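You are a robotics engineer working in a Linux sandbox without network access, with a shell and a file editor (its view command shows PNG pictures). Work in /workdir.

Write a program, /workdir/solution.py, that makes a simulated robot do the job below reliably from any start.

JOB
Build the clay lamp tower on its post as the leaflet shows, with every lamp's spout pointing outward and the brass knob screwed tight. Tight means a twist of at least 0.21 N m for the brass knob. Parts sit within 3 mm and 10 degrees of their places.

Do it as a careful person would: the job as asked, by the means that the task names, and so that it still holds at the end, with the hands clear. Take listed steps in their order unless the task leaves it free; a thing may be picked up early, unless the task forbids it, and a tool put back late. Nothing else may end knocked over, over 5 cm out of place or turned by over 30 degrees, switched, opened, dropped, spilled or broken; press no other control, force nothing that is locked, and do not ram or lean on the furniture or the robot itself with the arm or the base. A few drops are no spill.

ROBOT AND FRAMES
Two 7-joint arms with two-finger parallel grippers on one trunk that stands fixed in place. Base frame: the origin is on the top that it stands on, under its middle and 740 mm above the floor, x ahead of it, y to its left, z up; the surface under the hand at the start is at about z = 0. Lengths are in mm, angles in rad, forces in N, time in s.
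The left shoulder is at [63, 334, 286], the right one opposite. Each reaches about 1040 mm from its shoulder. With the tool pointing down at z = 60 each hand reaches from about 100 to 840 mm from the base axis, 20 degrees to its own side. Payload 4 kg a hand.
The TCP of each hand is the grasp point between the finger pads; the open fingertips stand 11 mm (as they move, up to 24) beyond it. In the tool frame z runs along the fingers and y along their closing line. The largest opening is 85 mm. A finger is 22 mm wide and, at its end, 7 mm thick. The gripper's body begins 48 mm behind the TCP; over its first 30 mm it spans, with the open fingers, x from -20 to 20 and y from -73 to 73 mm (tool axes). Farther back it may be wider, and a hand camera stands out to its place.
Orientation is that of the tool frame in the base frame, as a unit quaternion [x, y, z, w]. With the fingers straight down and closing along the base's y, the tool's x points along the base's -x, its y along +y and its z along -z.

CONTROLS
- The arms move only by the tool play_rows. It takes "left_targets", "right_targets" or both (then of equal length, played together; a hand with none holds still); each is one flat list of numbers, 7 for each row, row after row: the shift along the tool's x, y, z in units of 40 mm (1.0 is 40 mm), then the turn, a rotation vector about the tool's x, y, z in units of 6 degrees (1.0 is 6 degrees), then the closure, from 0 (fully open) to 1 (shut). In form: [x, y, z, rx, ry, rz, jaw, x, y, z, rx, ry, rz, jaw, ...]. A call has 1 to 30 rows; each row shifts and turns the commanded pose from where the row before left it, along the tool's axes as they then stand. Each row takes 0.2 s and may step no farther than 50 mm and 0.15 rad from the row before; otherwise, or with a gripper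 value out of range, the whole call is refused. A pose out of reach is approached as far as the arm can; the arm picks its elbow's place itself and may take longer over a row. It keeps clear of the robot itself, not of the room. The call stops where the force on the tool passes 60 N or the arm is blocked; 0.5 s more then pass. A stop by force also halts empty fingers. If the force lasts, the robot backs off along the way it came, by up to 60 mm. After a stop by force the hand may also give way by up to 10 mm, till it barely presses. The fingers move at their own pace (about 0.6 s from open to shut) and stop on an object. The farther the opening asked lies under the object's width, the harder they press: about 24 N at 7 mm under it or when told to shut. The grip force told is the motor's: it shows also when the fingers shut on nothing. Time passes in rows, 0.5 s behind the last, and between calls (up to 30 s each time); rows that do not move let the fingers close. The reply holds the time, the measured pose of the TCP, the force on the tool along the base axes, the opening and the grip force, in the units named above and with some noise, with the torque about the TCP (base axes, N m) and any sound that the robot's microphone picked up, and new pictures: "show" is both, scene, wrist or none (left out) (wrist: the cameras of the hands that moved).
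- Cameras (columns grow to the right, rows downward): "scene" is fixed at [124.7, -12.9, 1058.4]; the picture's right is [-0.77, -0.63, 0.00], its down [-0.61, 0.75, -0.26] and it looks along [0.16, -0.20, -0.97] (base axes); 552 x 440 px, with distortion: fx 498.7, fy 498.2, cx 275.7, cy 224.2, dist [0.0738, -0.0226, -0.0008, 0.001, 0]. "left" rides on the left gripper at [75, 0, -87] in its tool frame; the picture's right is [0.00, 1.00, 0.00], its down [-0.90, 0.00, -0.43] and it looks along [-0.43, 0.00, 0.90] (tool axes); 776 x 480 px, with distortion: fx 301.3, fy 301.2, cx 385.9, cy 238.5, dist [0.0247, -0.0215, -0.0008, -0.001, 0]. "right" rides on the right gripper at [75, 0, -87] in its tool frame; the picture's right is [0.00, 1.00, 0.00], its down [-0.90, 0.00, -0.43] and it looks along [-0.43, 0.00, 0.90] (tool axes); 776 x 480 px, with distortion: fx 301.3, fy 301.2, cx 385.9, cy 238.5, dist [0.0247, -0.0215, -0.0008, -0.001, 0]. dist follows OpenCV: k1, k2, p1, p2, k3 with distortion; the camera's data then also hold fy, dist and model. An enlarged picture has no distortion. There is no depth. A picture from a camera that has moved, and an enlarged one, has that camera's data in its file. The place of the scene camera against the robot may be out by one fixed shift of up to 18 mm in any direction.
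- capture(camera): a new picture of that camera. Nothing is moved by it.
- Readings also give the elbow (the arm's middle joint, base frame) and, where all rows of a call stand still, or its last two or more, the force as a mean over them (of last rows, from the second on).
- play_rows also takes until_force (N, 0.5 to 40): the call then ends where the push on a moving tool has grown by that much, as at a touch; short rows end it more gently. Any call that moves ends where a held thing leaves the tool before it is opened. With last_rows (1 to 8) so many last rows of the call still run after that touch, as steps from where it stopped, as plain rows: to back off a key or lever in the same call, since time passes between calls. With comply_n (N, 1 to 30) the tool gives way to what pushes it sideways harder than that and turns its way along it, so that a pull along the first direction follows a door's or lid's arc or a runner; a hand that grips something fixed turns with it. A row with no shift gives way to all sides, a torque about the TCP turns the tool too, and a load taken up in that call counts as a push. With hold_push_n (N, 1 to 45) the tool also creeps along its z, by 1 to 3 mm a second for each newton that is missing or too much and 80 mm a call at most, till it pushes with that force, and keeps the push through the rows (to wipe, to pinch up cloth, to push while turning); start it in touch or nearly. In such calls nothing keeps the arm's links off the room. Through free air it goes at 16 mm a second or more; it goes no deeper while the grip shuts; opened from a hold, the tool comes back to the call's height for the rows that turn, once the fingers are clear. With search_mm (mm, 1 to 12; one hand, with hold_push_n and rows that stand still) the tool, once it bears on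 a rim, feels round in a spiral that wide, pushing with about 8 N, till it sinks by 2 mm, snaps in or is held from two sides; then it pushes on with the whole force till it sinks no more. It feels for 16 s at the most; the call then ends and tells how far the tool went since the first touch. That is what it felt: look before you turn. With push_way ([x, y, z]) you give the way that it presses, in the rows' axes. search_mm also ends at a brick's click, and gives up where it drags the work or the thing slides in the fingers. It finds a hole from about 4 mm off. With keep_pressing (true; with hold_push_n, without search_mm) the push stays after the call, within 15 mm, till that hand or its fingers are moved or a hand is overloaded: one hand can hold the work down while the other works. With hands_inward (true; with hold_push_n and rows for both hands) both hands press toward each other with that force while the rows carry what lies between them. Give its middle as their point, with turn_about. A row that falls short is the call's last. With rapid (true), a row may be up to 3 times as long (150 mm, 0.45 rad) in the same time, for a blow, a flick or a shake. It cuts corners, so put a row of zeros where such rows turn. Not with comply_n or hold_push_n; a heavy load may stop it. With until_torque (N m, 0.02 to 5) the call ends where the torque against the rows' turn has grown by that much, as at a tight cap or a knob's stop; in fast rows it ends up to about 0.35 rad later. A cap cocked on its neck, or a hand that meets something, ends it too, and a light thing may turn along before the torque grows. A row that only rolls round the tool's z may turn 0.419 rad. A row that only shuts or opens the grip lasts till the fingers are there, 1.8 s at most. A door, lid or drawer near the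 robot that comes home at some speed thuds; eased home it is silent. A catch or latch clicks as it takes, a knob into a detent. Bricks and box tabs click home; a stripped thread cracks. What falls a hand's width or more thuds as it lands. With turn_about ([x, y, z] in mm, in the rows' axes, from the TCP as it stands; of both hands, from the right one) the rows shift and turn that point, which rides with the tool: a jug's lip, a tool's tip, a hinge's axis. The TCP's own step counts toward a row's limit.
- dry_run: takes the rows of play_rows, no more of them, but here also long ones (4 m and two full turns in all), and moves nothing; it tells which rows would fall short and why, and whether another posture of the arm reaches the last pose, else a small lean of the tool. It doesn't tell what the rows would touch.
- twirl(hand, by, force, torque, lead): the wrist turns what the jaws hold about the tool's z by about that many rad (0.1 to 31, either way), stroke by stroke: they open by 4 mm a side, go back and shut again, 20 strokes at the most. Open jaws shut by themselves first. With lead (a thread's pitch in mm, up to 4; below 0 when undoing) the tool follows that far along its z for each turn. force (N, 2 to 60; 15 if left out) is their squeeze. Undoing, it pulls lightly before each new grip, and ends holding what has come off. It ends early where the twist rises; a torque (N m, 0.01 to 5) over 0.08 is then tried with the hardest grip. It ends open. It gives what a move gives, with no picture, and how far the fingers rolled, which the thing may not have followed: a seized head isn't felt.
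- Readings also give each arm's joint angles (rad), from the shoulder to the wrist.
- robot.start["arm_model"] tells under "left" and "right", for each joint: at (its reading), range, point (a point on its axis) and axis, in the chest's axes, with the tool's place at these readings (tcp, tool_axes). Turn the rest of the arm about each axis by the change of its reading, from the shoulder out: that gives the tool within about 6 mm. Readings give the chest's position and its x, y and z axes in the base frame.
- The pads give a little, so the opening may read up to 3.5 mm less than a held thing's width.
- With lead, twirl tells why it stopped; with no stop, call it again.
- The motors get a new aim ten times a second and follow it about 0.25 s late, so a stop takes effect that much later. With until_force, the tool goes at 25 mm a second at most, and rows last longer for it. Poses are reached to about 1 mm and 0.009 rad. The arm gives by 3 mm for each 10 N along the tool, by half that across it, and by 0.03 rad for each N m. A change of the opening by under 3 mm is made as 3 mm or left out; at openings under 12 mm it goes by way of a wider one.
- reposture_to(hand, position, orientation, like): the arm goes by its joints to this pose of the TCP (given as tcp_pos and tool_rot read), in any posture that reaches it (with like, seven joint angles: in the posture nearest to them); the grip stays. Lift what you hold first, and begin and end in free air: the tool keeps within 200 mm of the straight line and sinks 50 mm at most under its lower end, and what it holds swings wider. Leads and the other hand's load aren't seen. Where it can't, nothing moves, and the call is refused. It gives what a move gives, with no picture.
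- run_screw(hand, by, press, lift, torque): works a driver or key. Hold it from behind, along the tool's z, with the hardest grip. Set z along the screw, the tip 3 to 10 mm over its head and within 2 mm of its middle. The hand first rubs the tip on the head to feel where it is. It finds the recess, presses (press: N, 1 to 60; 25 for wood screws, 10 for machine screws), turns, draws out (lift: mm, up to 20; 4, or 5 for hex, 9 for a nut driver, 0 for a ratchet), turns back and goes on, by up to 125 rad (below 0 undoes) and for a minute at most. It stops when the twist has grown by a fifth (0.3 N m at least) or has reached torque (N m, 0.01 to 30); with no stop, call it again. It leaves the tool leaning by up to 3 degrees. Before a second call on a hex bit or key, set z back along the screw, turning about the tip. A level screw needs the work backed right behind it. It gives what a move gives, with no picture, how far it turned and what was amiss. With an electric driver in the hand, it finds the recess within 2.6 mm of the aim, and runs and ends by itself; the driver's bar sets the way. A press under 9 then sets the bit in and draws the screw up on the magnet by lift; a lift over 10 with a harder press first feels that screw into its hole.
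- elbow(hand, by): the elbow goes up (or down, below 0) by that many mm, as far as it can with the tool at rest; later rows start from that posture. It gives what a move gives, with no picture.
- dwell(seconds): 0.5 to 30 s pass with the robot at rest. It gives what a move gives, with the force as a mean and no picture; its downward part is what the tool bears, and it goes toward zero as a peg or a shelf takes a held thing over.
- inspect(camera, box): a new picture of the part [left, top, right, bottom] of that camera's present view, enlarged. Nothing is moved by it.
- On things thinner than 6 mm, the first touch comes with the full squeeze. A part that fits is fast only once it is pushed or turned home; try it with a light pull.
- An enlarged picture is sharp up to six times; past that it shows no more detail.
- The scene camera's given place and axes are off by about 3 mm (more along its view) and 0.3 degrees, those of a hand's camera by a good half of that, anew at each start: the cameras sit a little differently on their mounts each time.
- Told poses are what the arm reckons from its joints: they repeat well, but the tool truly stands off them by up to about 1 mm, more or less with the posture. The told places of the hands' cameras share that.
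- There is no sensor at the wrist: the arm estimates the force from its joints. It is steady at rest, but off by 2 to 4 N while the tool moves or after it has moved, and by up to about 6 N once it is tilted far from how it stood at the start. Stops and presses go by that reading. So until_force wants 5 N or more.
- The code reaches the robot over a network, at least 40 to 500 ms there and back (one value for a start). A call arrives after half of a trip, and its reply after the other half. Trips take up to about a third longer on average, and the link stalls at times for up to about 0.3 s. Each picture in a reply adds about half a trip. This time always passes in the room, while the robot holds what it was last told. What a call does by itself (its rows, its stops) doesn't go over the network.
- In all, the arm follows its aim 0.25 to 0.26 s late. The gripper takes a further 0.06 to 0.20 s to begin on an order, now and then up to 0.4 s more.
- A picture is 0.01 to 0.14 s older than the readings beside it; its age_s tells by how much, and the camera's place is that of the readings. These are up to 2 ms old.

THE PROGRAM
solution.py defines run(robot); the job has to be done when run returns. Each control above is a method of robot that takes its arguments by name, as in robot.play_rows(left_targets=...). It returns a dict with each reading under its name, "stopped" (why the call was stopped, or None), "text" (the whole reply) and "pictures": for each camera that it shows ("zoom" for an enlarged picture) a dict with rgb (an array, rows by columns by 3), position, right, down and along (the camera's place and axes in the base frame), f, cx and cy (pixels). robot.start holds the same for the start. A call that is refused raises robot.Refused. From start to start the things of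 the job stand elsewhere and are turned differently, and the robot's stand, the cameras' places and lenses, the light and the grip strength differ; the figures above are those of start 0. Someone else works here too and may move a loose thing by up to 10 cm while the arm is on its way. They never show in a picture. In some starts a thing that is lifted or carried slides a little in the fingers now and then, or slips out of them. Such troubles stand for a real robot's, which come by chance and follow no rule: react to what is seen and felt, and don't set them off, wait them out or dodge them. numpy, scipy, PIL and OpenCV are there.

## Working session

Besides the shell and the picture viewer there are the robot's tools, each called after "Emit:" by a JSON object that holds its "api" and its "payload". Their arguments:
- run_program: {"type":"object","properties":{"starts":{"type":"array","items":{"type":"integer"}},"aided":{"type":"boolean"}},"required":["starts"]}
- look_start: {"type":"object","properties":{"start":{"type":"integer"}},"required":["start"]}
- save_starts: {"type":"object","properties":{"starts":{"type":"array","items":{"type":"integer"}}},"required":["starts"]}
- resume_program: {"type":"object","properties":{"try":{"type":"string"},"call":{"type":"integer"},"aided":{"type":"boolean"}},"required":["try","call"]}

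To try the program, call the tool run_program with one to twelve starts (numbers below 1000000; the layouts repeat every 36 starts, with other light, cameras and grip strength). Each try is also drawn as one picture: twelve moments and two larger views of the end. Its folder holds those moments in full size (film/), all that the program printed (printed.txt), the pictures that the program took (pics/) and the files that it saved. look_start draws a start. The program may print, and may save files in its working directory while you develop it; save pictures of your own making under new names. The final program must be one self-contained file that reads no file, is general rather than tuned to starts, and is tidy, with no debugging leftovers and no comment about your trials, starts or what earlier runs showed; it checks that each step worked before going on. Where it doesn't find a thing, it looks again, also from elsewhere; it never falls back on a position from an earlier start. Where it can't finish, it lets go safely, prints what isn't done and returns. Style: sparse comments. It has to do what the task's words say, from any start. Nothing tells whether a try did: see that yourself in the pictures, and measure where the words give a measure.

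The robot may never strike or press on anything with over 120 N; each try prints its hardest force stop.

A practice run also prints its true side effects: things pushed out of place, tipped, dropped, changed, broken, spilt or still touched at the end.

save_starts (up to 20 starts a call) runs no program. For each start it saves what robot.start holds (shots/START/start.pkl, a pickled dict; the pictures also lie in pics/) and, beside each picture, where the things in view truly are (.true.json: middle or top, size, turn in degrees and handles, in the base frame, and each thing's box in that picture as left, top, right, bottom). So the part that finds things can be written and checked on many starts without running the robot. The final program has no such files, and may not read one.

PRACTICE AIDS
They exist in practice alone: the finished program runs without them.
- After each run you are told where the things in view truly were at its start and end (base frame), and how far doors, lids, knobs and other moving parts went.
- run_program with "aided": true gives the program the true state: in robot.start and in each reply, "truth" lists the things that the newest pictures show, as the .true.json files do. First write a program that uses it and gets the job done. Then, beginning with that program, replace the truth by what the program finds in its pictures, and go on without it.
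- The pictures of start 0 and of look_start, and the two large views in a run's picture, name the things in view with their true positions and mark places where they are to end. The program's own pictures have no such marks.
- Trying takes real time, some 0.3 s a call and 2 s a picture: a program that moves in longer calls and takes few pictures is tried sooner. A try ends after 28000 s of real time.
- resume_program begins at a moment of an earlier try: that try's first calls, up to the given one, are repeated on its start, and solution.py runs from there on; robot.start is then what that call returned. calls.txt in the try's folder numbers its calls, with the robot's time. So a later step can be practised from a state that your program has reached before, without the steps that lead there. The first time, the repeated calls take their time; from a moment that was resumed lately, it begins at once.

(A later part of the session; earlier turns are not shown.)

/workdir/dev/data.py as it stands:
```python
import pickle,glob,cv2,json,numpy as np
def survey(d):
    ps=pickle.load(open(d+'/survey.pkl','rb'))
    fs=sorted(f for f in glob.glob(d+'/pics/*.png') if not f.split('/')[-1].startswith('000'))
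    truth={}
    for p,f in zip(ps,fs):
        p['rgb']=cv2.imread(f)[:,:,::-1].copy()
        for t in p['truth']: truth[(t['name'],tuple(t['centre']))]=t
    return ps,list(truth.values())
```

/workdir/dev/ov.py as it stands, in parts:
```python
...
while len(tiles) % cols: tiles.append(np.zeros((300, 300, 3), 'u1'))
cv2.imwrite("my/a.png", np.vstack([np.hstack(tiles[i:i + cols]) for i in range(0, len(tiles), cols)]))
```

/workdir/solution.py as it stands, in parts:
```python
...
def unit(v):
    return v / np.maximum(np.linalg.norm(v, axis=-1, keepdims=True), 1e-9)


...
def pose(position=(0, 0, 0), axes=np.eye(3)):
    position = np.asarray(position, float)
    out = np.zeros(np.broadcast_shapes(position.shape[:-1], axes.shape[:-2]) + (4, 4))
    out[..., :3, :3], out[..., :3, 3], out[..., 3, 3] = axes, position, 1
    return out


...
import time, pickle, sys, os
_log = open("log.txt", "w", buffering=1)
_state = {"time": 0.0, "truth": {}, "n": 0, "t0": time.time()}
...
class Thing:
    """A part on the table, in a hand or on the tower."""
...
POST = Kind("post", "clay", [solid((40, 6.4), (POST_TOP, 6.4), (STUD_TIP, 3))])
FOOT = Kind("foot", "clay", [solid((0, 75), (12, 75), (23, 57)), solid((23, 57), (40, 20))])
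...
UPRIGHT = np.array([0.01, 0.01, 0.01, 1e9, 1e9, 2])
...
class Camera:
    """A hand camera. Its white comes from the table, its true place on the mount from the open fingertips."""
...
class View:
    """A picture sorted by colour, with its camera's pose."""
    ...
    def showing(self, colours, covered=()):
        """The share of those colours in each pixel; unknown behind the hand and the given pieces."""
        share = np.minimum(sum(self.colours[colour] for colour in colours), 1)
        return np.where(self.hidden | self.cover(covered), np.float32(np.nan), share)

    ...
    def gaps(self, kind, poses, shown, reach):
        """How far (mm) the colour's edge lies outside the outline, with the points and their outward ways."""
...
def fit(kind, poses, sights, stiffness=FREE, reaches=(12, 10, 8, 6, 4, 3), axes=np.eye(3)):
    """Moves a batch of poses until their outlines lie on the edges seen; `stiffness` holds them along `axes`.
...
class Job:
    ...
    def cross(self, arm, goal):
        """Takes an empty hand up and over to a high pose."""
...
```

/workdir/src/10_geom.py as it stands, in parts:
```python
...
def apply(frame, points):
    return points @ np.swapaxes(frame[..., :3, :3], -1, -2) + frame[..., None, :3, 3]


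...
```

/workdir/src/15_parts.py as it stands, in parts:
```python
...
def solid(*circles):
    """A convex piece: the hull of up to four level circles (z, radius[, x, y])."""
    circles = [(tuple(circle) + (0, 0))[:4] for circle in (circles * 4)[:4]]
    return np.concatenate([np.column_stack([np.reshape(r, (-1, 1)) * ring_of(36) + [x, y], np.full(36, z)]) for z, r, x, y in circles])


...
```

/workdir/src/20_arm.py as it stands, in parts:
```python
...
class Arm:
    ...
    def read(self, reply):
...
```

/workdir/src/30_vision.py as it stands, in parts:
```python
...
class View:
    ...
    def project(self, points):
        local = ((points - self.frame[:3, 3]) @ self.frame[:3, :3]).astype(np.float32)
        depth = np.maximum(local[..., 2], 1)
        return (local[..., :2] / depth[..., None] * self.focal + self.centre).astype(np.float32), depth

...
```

```bash
cd /workdir && cat > dev/slide.py <<'E'
import re, json, sys, glob, numpy as np, cv2
def load(d, n):
    f = glob.glob(f"{d}/pics/*{n}_zoom.png"); f = [x for x in f if int(x.split('/')[-1].split('_')[0]) == n][0]
    return cv2.imread(f)[:, :, ::-1].astype('f4'), json.load(open(f[:-3] + 'json'))
def edges(rgb, j, c, half):
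    u = np.arange(-half, half + 1) / 600
    mx, my = np.meshgrid((u + c[0]) * j['f'] + j['cx'], (u + c[1]) * j['f'] + j['cy'])
    im = cv2.remap(cv2.GaussianBlur(np.log(rgb + 20), (0, 0), 1.2 * j['f'] / 600), mx.astype('f4'), my.astype('f4'), 1, borderMode=cv2.BORDER_REPLICATE)
    e = np.sqrt(np.linalg.norm(np.gradient(im, axis=(0, 1)), axis=(0, -1))).astype('f4')
    return e - cv2.GaussianBlur(e, (0, 0), 6)
tiles = []
for d in sys.argv[1:]:
    groups = []
    for line in open(d + "/log.txt"):
        if 'gripped' in line: groups.append([])
        m = re.search(r"feel .*\] ([a-z]+ [a-z]+) m.*#(\d+)", line)
        if m: groups[-1].append((m[1], int(m[2])))
    for g in groups:
        if len(g) < 2: continue
        a, ja = load(d, g[0][1]); c = (np.array(a.shape[1::-1]) / 2 - [ja['cx'], ja['cy']]) / ja['f']
        if 'tier' in g[0][0]: c = np.array([0, 0.2])
        A = edges(a, ja, c, 130); mask = np.zeros(A.shape, 'f4'); cv2.ellipse(mask, (130, 130), (60, 90) if 'knob' in g[0][0] else (95, 75), 0, 0, 360, 1, -1)
        for name, n in g[1:]:
            b, jb = load(d, n); B = edges(b, jb, c, 150)
            s = cv2.matchTemplate(B, A, cv2.TM_CCOEFF_NORMED, mask=mask); p = np.unravel_index(s.argmax(), s.shape)
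            ring = s.copy(); cv2.circle(ring, (20, 20), 4, -1, -1)
            print(d[-7:], name, n, "zero %.2f peak %.2f at %s ring %.2f" % (s[20, 20], s.max(), np.array(p) - 20, ring.max()))
            tiles.append(np.clip(np.dstack([A, B[20:-20, 20:-20], mask * 0.05]) * 900 + 30, 0, 255).astype('u1'))
tiles = tiles[:24]
while len(tiles) % 6: tiles.append(tiles[0] * 0)
cv2.imwrite("my/a.png", np.vstack([np.hstack(tiles[i:i + 6]) for i in range(0, len(tiles), 6)]))
E
python3 dev/slide.py runs/010_start35 runs/010_start3 runs/010_start0
```

```text
Traceback (most recent call last):
  File "/workdir/dev/slide.py", line 20, in <module>
    a, ja = load(d, g[0][1]); c = (np.array(a.shape[1::-1]) / 2 - [ja['cx'], ja['cy']]) / ja['f']
            ~~~~^^^^^^^^^^^^
  File "/workdir/dev/slide.py", line 3, in load
    f = glob.glob(f"{d}/pics/*{n}_zoom.png"); f = [x for x in f if int(x.split('/')[-1].split('_')[0]) == n][0]
                                                  ~~~~~~~~~~~~~~~~~~~~~~~~~~~~~~~~~~~~~~~~~~~~~~~~~~~~~~~~~~^^^
IndexError: list index out of range
```

```bash
cd /workdir && sed -i 's/groups\[-1\].append((m\[1\], int(m\[2\])))/groups[-1].append((m[1], int(m[2]) + OFF))/; s/^tiles = \[\]$/tiles = []; OFF = 0/' dev/slide.py; ls runs/010_start35/pics | grep -E "^0?(5|6|7)[0-9]_.*png" | tr '\n' ' '; sed -n '58,62p' runs/010_start35/calls.txt | tr '\n' ';'
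```

```text
052_left.png 055_zoom.png 058_zoom.png 065_zoom.png 072_zoom.png 076_left.png 079_zoom.png 58 79.3 s play_rows;59 82.0 s play_rows;60 82.3 s inspect;61 82.7 s dry_run;62 85.9 s play_rows;
```

```bash
cd /workdir && cat >> dev/data.py <<'E'
_maps={}
def pic(d,n):
    """The picture of call n of a run as a picture dict."""
    if d not in _maps:
        calls=[int(l.split()[0]) for l in open(d+'/calls.txt') if l.split()[-1] in ('capture','inspect')]
        fs=sorted((f for f in glob.glob(d+'/pics/*.png') if int(f.split('/')[-1].split('_')[0])>0),key=lambda f:int(f.split('/')[-1].split('_')[0]))
        _maps[d]=dict(zip(calls,fs))
    f=_maps[d][n]; p=json.load(open(f[:-3]+'json')); p['rgb']=cv2.imread(f)[:,:,::-1].copy(); return p
E
python3 - <<'E'
s=open('/workdir/dev/slide.py').read()
a=s.index("def load"); b=s.index("def edges")
s=s[:a]+"from data import pic\ndef load(d, n):\n    p = pic(d, n); return p['rgb'].astype('f4'), p\n"+s[b:]
open('/workdir/dev/slide.py','w').write(s)
E
python3 dev/slide.py runs/010_start35 runs/010_start3 runs/010_start0
```

```text
start35 short bead 70 zero -0.00 peak 0.41 at [10  0] ring 0.41
start35 short bead 79 zero -0.11 peak 0.71 at [6 0] ring 0.71
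start35 short bead 89 zero -0.10 peak 0.68 at [6 0] ring 0.68
start35 short bead 130 zero 0.03 peak 0.56 at [-3  6] ring 0.56
start35 wide tier 180 zero 0.79 peak 0.79 at [0 0] ring 0.42
start35 red lamp 226 zero 0.41 peak 0.41 at [0 0] ring 0.26
start35 red lamp 268 zero 0.42 peak 0.42 at [0 0] ring 0.24
start35 red lamp 310 zero 0.82 peak 0.82 at [0 0] ring 0.46
start35 red lamp 352 zero 0.10 peak 0.11 at [-5 -1] ring 0.11
start35 red lamp 394 zero 0.78 peak 0.78 at [0 0] ring 0.44
start35 red lamp 436 zero 0.56 peak 0.56 at [0 0] ring 0.38
start35 red lamp 527 zero 0.45 peak 0.45 at [0 0] ring 0.22
start35 tall bead 572 zero 0.89 peak 0.89 at [0 0] ring 0.30
start35 narrow tier 622 zero 0.85 peak 0.85 at [0 0] ring 0.28
start35 yellow lamp 761 zero 0.37 peak 0.37 at [0 0] ring 0.27
start35 yellow lamp 803 zero 0.42 peak 0.50 at [-1  1] ring 0.33
start35 yellow lamp 845 zero 0.25 peak 0.26 at [-1 -2] ring 0.23
start35 yellow lamp 890 zero 0.78 peak 0.78 at [0 0] ring 0.53
start35 yellow lamp 965 zero 0.51 peak 0.51 at [0 0] ring 0.35
start35 brass knob 1010 zero 0.52 peak 0.85 at [-3  0] ring 0.77
_start3 short bead 70 zero 0.94 peak 0.94 at [0 0] ring 0.27
_start3 wide tier 120 zero 0.89 peak 0.89 at [0 0] ring 0.48
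_start3 wide tier 129 zero 0.86 peak 0.86 at [0 0] ring 0.48
_start3 wide tier 139 zero 0.87 peak 0.87 at [0 0] ring 0.46
_start3 wide tier 148 zero 0.88 peak 0.88 at [0 0] ring 0.49
_start3 wide tier 158 zero 0.87 peak 0.87 at [0 0] ring 0.47
_start3 wide tier 215 zero 0.88 peak 0.88 at [0 0] ring 0.46
_start3 wide tier 224 zero 0.80 peak 0.80 at [0 0] ring 0.46
_start3 wide tier 234 zero 0.87 peak 0.87 at [0 0] ring 0.47
_start3 wide tier 243 zero 0.76 peak 0.79 at [1 0] ring 0.46
_start3 wide tier 253 zero 0.86 peak 0.87 at [1 0] ring 0.50
_start0 short bead 72 zero 0.90 peak 0.90 at [0 0] ring 0.21
_start0 wide tier 161 zero 0.84 peak 0.84 at [0 0] ring 0.44
_start0 red lamp 241 zero 0.61 peak 0.62 at [ 0 -1] ring 0.53
_start0 red lamp 283 zero 0.13 peak 0.13 at [-1 -1] ring 0.09
_start0 red lamp 387 zero 0.60 peak 0.60 at [0 0] ring 0.38
_start0 red lamp 425 zero 0.04 peak 0.08 at [-3  2] ring 0.08
```

View /workdir/my/a.png

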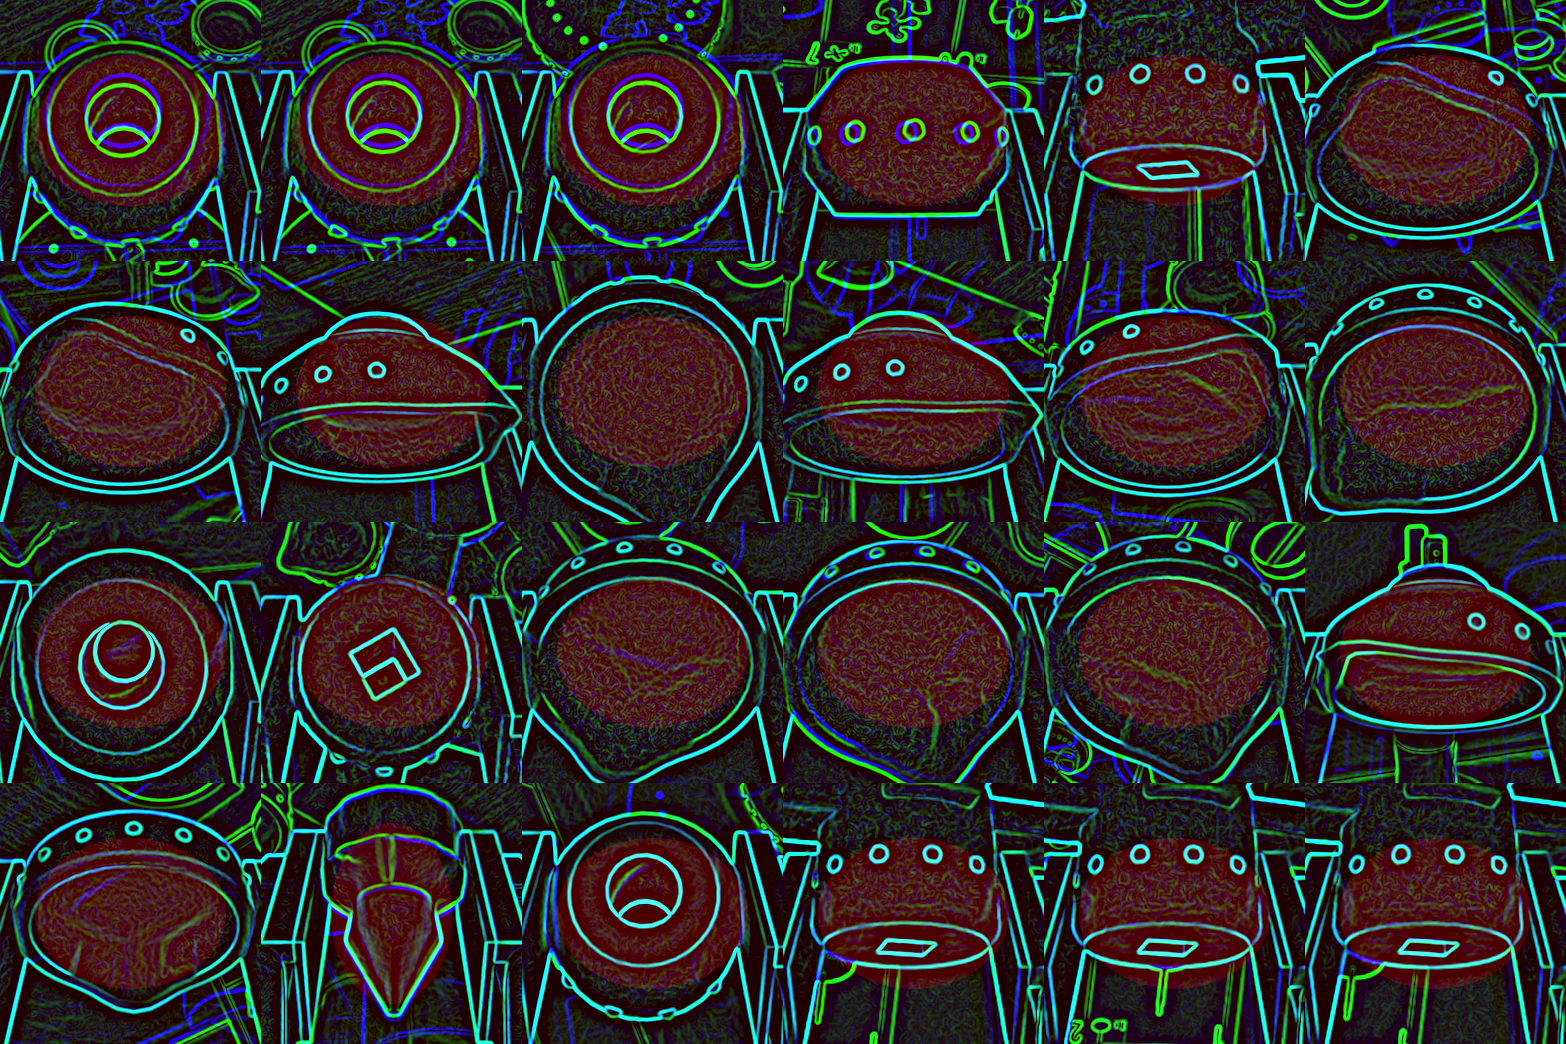

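```bash
cd /workdir && python3 - <<'E'
import json,glob
for f in sorted(glob.glob('shots/0/pics/*scene*.true.json')):
    d=json.load(open(f)); d=d if isinstance(d,list) else d.get('things',d)
    for t in d[:4]: print({k:v for k,v in t.items() if k!='box'})
E
python3 - <<'E'
import sys; sys.path.insert(0,'/workdir/dev')
import numpy as np
exec(open('/workdir/solution.py').read().replace('open("log.txt", "w", buffering=1)','open("/dev/null","w")'))
from data import pic
# foot model check: free fit with radial residuals by piece circle
for d,ns,off,c in (('runs/010_start3',(66,68,88),[1.4,-0.5,1.7],(386,-172)),):
    calls=[int(l.split()[0]) for l in open('/workdir/'+d+'/calls.txt') if l.split()[-1] in ('inspect',)]
    print(calls[:22])
E
```

```text
{'name': 'lamp tower foot', 'centre': [398.0, -190.0, 97.0], 'size': [150.0, 150.0, 193.0], 'yaw': -90.0, 'tilt': 0, 'foot_top_z': [0.0, 193.0]}
{'name': 'short bead', 'centre': [454.0, -75.0, 26.0], 'size': [40.0, 40.0, 28.0], 'yaw': -5.0, 'tilt': 0, 'foot_top_z': [12.0, 40.0]}
{'name': 'wide tier', 'centre': [433.0, 95.0, 28.0], 'size': [192.0, 192.0, 32.0], 'yaw': -45.0, 'tilt': 0, 'foot_top_z': [12.0, 44.0]}
{'name': 'red oil lamp', 'centre': [232.0, -76.0, 13.0], 'size': [48.0, 56.0, 25.0], 'yaw': -97.0, 'tilt': 49, 'foot_top_z': [-19.0, 46.0]}
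[46, 49, 54, 60, 66, 69, 70, 88, 90, 96, 99, 104, 110, 116, 119, 120, 129, 135, 138, 139, 148, 154]
```

```bash
cd /workdir && cat > dev/lib.py <<'E'
import sys, re, glob, json; sys.path.insert(0,'/workdir/dev')
exec(open('/workdir/solution.py').read().replace('open("log.txt", "w", buffering=1)','open("/dev/null","w")'))
from data import pic
def cameras(d):
    fs = sorted(glob.glob(d + '/pics/0[0-3]*_*.png')); out = {}
    for hand in ('left', 'right'):
        ps = []
        for f in [f for f in fs if hand in f][:7]:
            p = json.load(open(f[:-3] + 'json')); p['rgb'] = cv2.imread(f)[:, :, ::-1].copy(); ps.append(p)
        out[hand] = Camera(ps)
    return out
E
cat > /tmp/t.py <<'E'
exec(open('/workdir/dev/lib.py').read())
for d,c in (('runs/010_start3',(386,-172)),('runs/010_start0',(398,-190)),('runs/010_start35',(405,12))):
    cam = cameras(d)['left']
    calls=[int(l.split()[0]) for l in open(d+'/calls.txt') if l.split()[-1]=='inspect']
    ns=[int(m[1]) for l in open(d+'/log.txt') for m in [re.search(r"tower d.* foot .*#(\d+)",l)] if m][:5]
    for n in ns:
      for k in (calls[calls.index(n)-1], n):
        v = View(cam, pic(d,k)); P = pose([*c,0])
        if v.focal[0]>1150: continue
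        sh = v.showing(FOOT.colours, Thing(POST,P).pieces)
        Q,m,s = fit(FOOT,P,[(v,sh)],UPRIGHT*[1,1,1e11,1,1,1])
        gap,valid,rim,_,_ = [a[0] for a in v.gaps(FOOT,Q,sh,3)]
        to = P[:3,3]-v.frame[:3,3]; u = unit(to[:2])
        print(d[-3:],k,"angle %.0f"%np.degrees(np.arctan2(np.linalg.norm(to[:2]),-to[2])),"along %.1f across %.1f"%((Q[0]-P)[:2,3]@u, np.cross(u,(Q[0]-P)[:2,3])),"m%.2f"%m[0],{z:("%.1f"%np.median(gap[valid&(abs(rim[:,2]-z)<1)]),int((valid&(abs(rim[:,2]-z)<1)).sum())) for z in (0,12,23) if (valid&(abs(rim[:,2]-z)<1)).any()})
E
python3 /tmp/t.py 2>&1 | grep -v Deprec
```

```text
  print(d[-3:],k,"angle %.0f"%np.degrees(np.arctan2(np.linalg.norm(to[:2]),-to[2])),"along %.1f across %.1f"%((Q[0]-P)[:2,3]@u, np.cross(u,(Q[0]-P)[:2,3])),"m%.2f"%m[0],{z:("%.1f"%np.median(gap[valid&(abs(rim[:,2]-z)<1)]),int((valid&(abs(rim[:,2]-z)<1)).sum())) for z in (0,12,23) if (valid&(abs(rim[:,2]-z)<1)).any()})
rt3 70 angle 34 along 5.1 across 1.4 m0.56 {0: ('-0.4', 5)}
rt3 88 angle 0 along -0.6 across 0.8 m0.37 {12: ('0.3', 28)}
rt3 116 angle 40 along 4.0 across 0.5 m0.61 {0: ('-0.1', 7), 12: ('0.4', 18)}
rt3 119 angle 30 along 3.3 across 0.7 m1.21 {0: ('0.5', 1), 12: ('0.4', 15)}
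rt3 135 angle 40 along 3.8 across 1.0 m0.65 {0: ('-0.1', 7), 12: ('0.5', 17)}
rt3 138 angle 30 along 3.2 across 0.5 m1.23 {0: ('0.4', 1), 12: ('0.4', 16)}
rt3 154 angle 40 along 3.6 across 1.2 m0.56 {0: ('0.4', 7), 12: ('0.6', 18)}
rt3 157 angle 29 along 3.3 across 0.8 m1.10 {0: ('0.9', 1), 12: ('0.4', 18)}
rt0 71 angle 32 along 1.8 across 0.4 m0.39 {0: ('-0.3', 5), 12: ('0.2', 19)}
rt0 72 angle 32 along 2.2 across 2.3 m0.38 {0: ('-0.6', 5), 12: ('-1.2', 4)}
rt0 90 angle 0 along -0.4 across -0.0 m0.50 {12: ('0.5', 32)}
rt0 112 angle 32 along 0.0 across 0.0 m3.00 {}
rt0 129 angle 0 along 0.6 across 0.4 m0.49 {12: ('0.5', 32)}
rt0 157 angle 31 along 2.4 across 1.1 m0.35 {0: ('0.5', 3), 12: ('0.3', 13)}
rt0 160 angle 43 along 2.6 across 0.4 m0.41 {0: ('0.1', 6), 12: ('0.4', 17)}
t35 66 angle 35 along 0.4 across -0.4 m0.14 {12: ('0.0', 18)}
t35 69 angle 8 along 18.0 across 5.1 m3.00 {12: ('3.1', 14)}
t35 85 angle 35 along 0.5 across -0.6 m0.15 {12: ('0.1', 18)}
t35 126 angle 44 along 4.5 across -2.2 m0.72 {0: ('1.4', 4), 12: ('0.1', 14)}
t35 129 angle 36 along 4.0 across -2.2 m0.39 {12: ('0.1', 12)}
t35 130 angle 36 along 0.0 across 0.0 m3.00 {}
t35 148 angle 1 along -1.0 across -0.1 m0.46 {12: ('0.4', 32)}
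t35 176 angle 29 along 2.0 across -1.4 m0.92 {0: ('-0.0', 1), 12: ('0.3', 17)}
t35 179 angle 31 along 1.2 across -1.7 m0.24 {0: ('0.2', 2), 12: ('0.0', 13)}
```

```bash
cd /workdir && cat > /tmp/t.py <<'E'
exec(open('/workdir/dev/lib.py').read())
from scipy.optimize import least_squares
# survey pictures + zooms of the foot: fit rim heights with the foot at its true place
rows=[]
for d,c in (('runs/010_start3',(386,-172)),('runs/010_start0',(398,-190)),('runs/010_start35',(405,12))):
    cam = cameras(d)['left']
    calls=[int(l.split()[0]) for l in open(d+'/calls.txt') if l.split()[-1]=='inspect']
    for k in calls[:16]:
        v = View(cam, pic(d,k)); P = pose([*c,0])
        px,_ = v.project(P[None,:3,3])
        if v.focal[0]>1150 or np.abs(px-[388,240]).max()>90: continue
        sh = v.showing(FOOT.colours, Thing(POST,P).pieces)
        Q,m,s = fit(FOOT,P,[(v,sh)],UPRIGHT)
        if m[0]>0.6 or s[0]<22: continue
        gap,valid,rim,_,_ = [a[0] for a in v.gaps(FOOT,Q,sh,3)]
        to = P[:3,3]-v.frame[:3,3]; u = unit(to[:2])
        print(d[-3:],k,"angle %.0f"%np.degrees(np.arctan2(np.linalg.norm(to[:2]),-to[2])),"free: along %.1f dz %.1f"%((Q[0]-P)[:2,3]@u,Q[0,2,3]),"m%.2f"%m[0])
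        rows.append((d,k,v,P))
tiles=[]
for d,k,v,P in [r for r in rows if abs(r[2].frame[:2,3]-r[3][:2,3]).max()>150][:2]:
    im=np.clip(v.rgb[:,:,::-1]*1.5,0,255).astype('u1'); im=cv2.resize(im,None,fx=2,fy=2)
    for z,col in ((0,(0,255,0)),(12,(255,255,0))):
        for p in v.project(apply(P,solid((z,75))[:36]))[0]: cv2.circle(im,tuple((p*2+.5).round().astype(int).tolist()),2,col,-1)
    tiles.append(im[:960,250:1300])
cv2.imwrite('my/a.png',cv2.resize(np.hstack(tiles),None,fx=.75,fy=.75,interpolation=cv2.INTER_AREA))
E
python3 /tmp/t.py 2>&1 | grep -v Deprec
```

```text
rt3 88 angle 0 free: along -0.5 dz 1.7 m0.08
rt3 116 angle 40 free: along 1.7 dz 2.3 m0.24
rt0 71 angle 32 free: along 1.4 dz 0.6 m0.40
rt0 90 angle 0 free: along -0.4 dz 2.3 m0.09
rt0 129 angle 0 free: along 0.6 dz 2.1 m0.09
```

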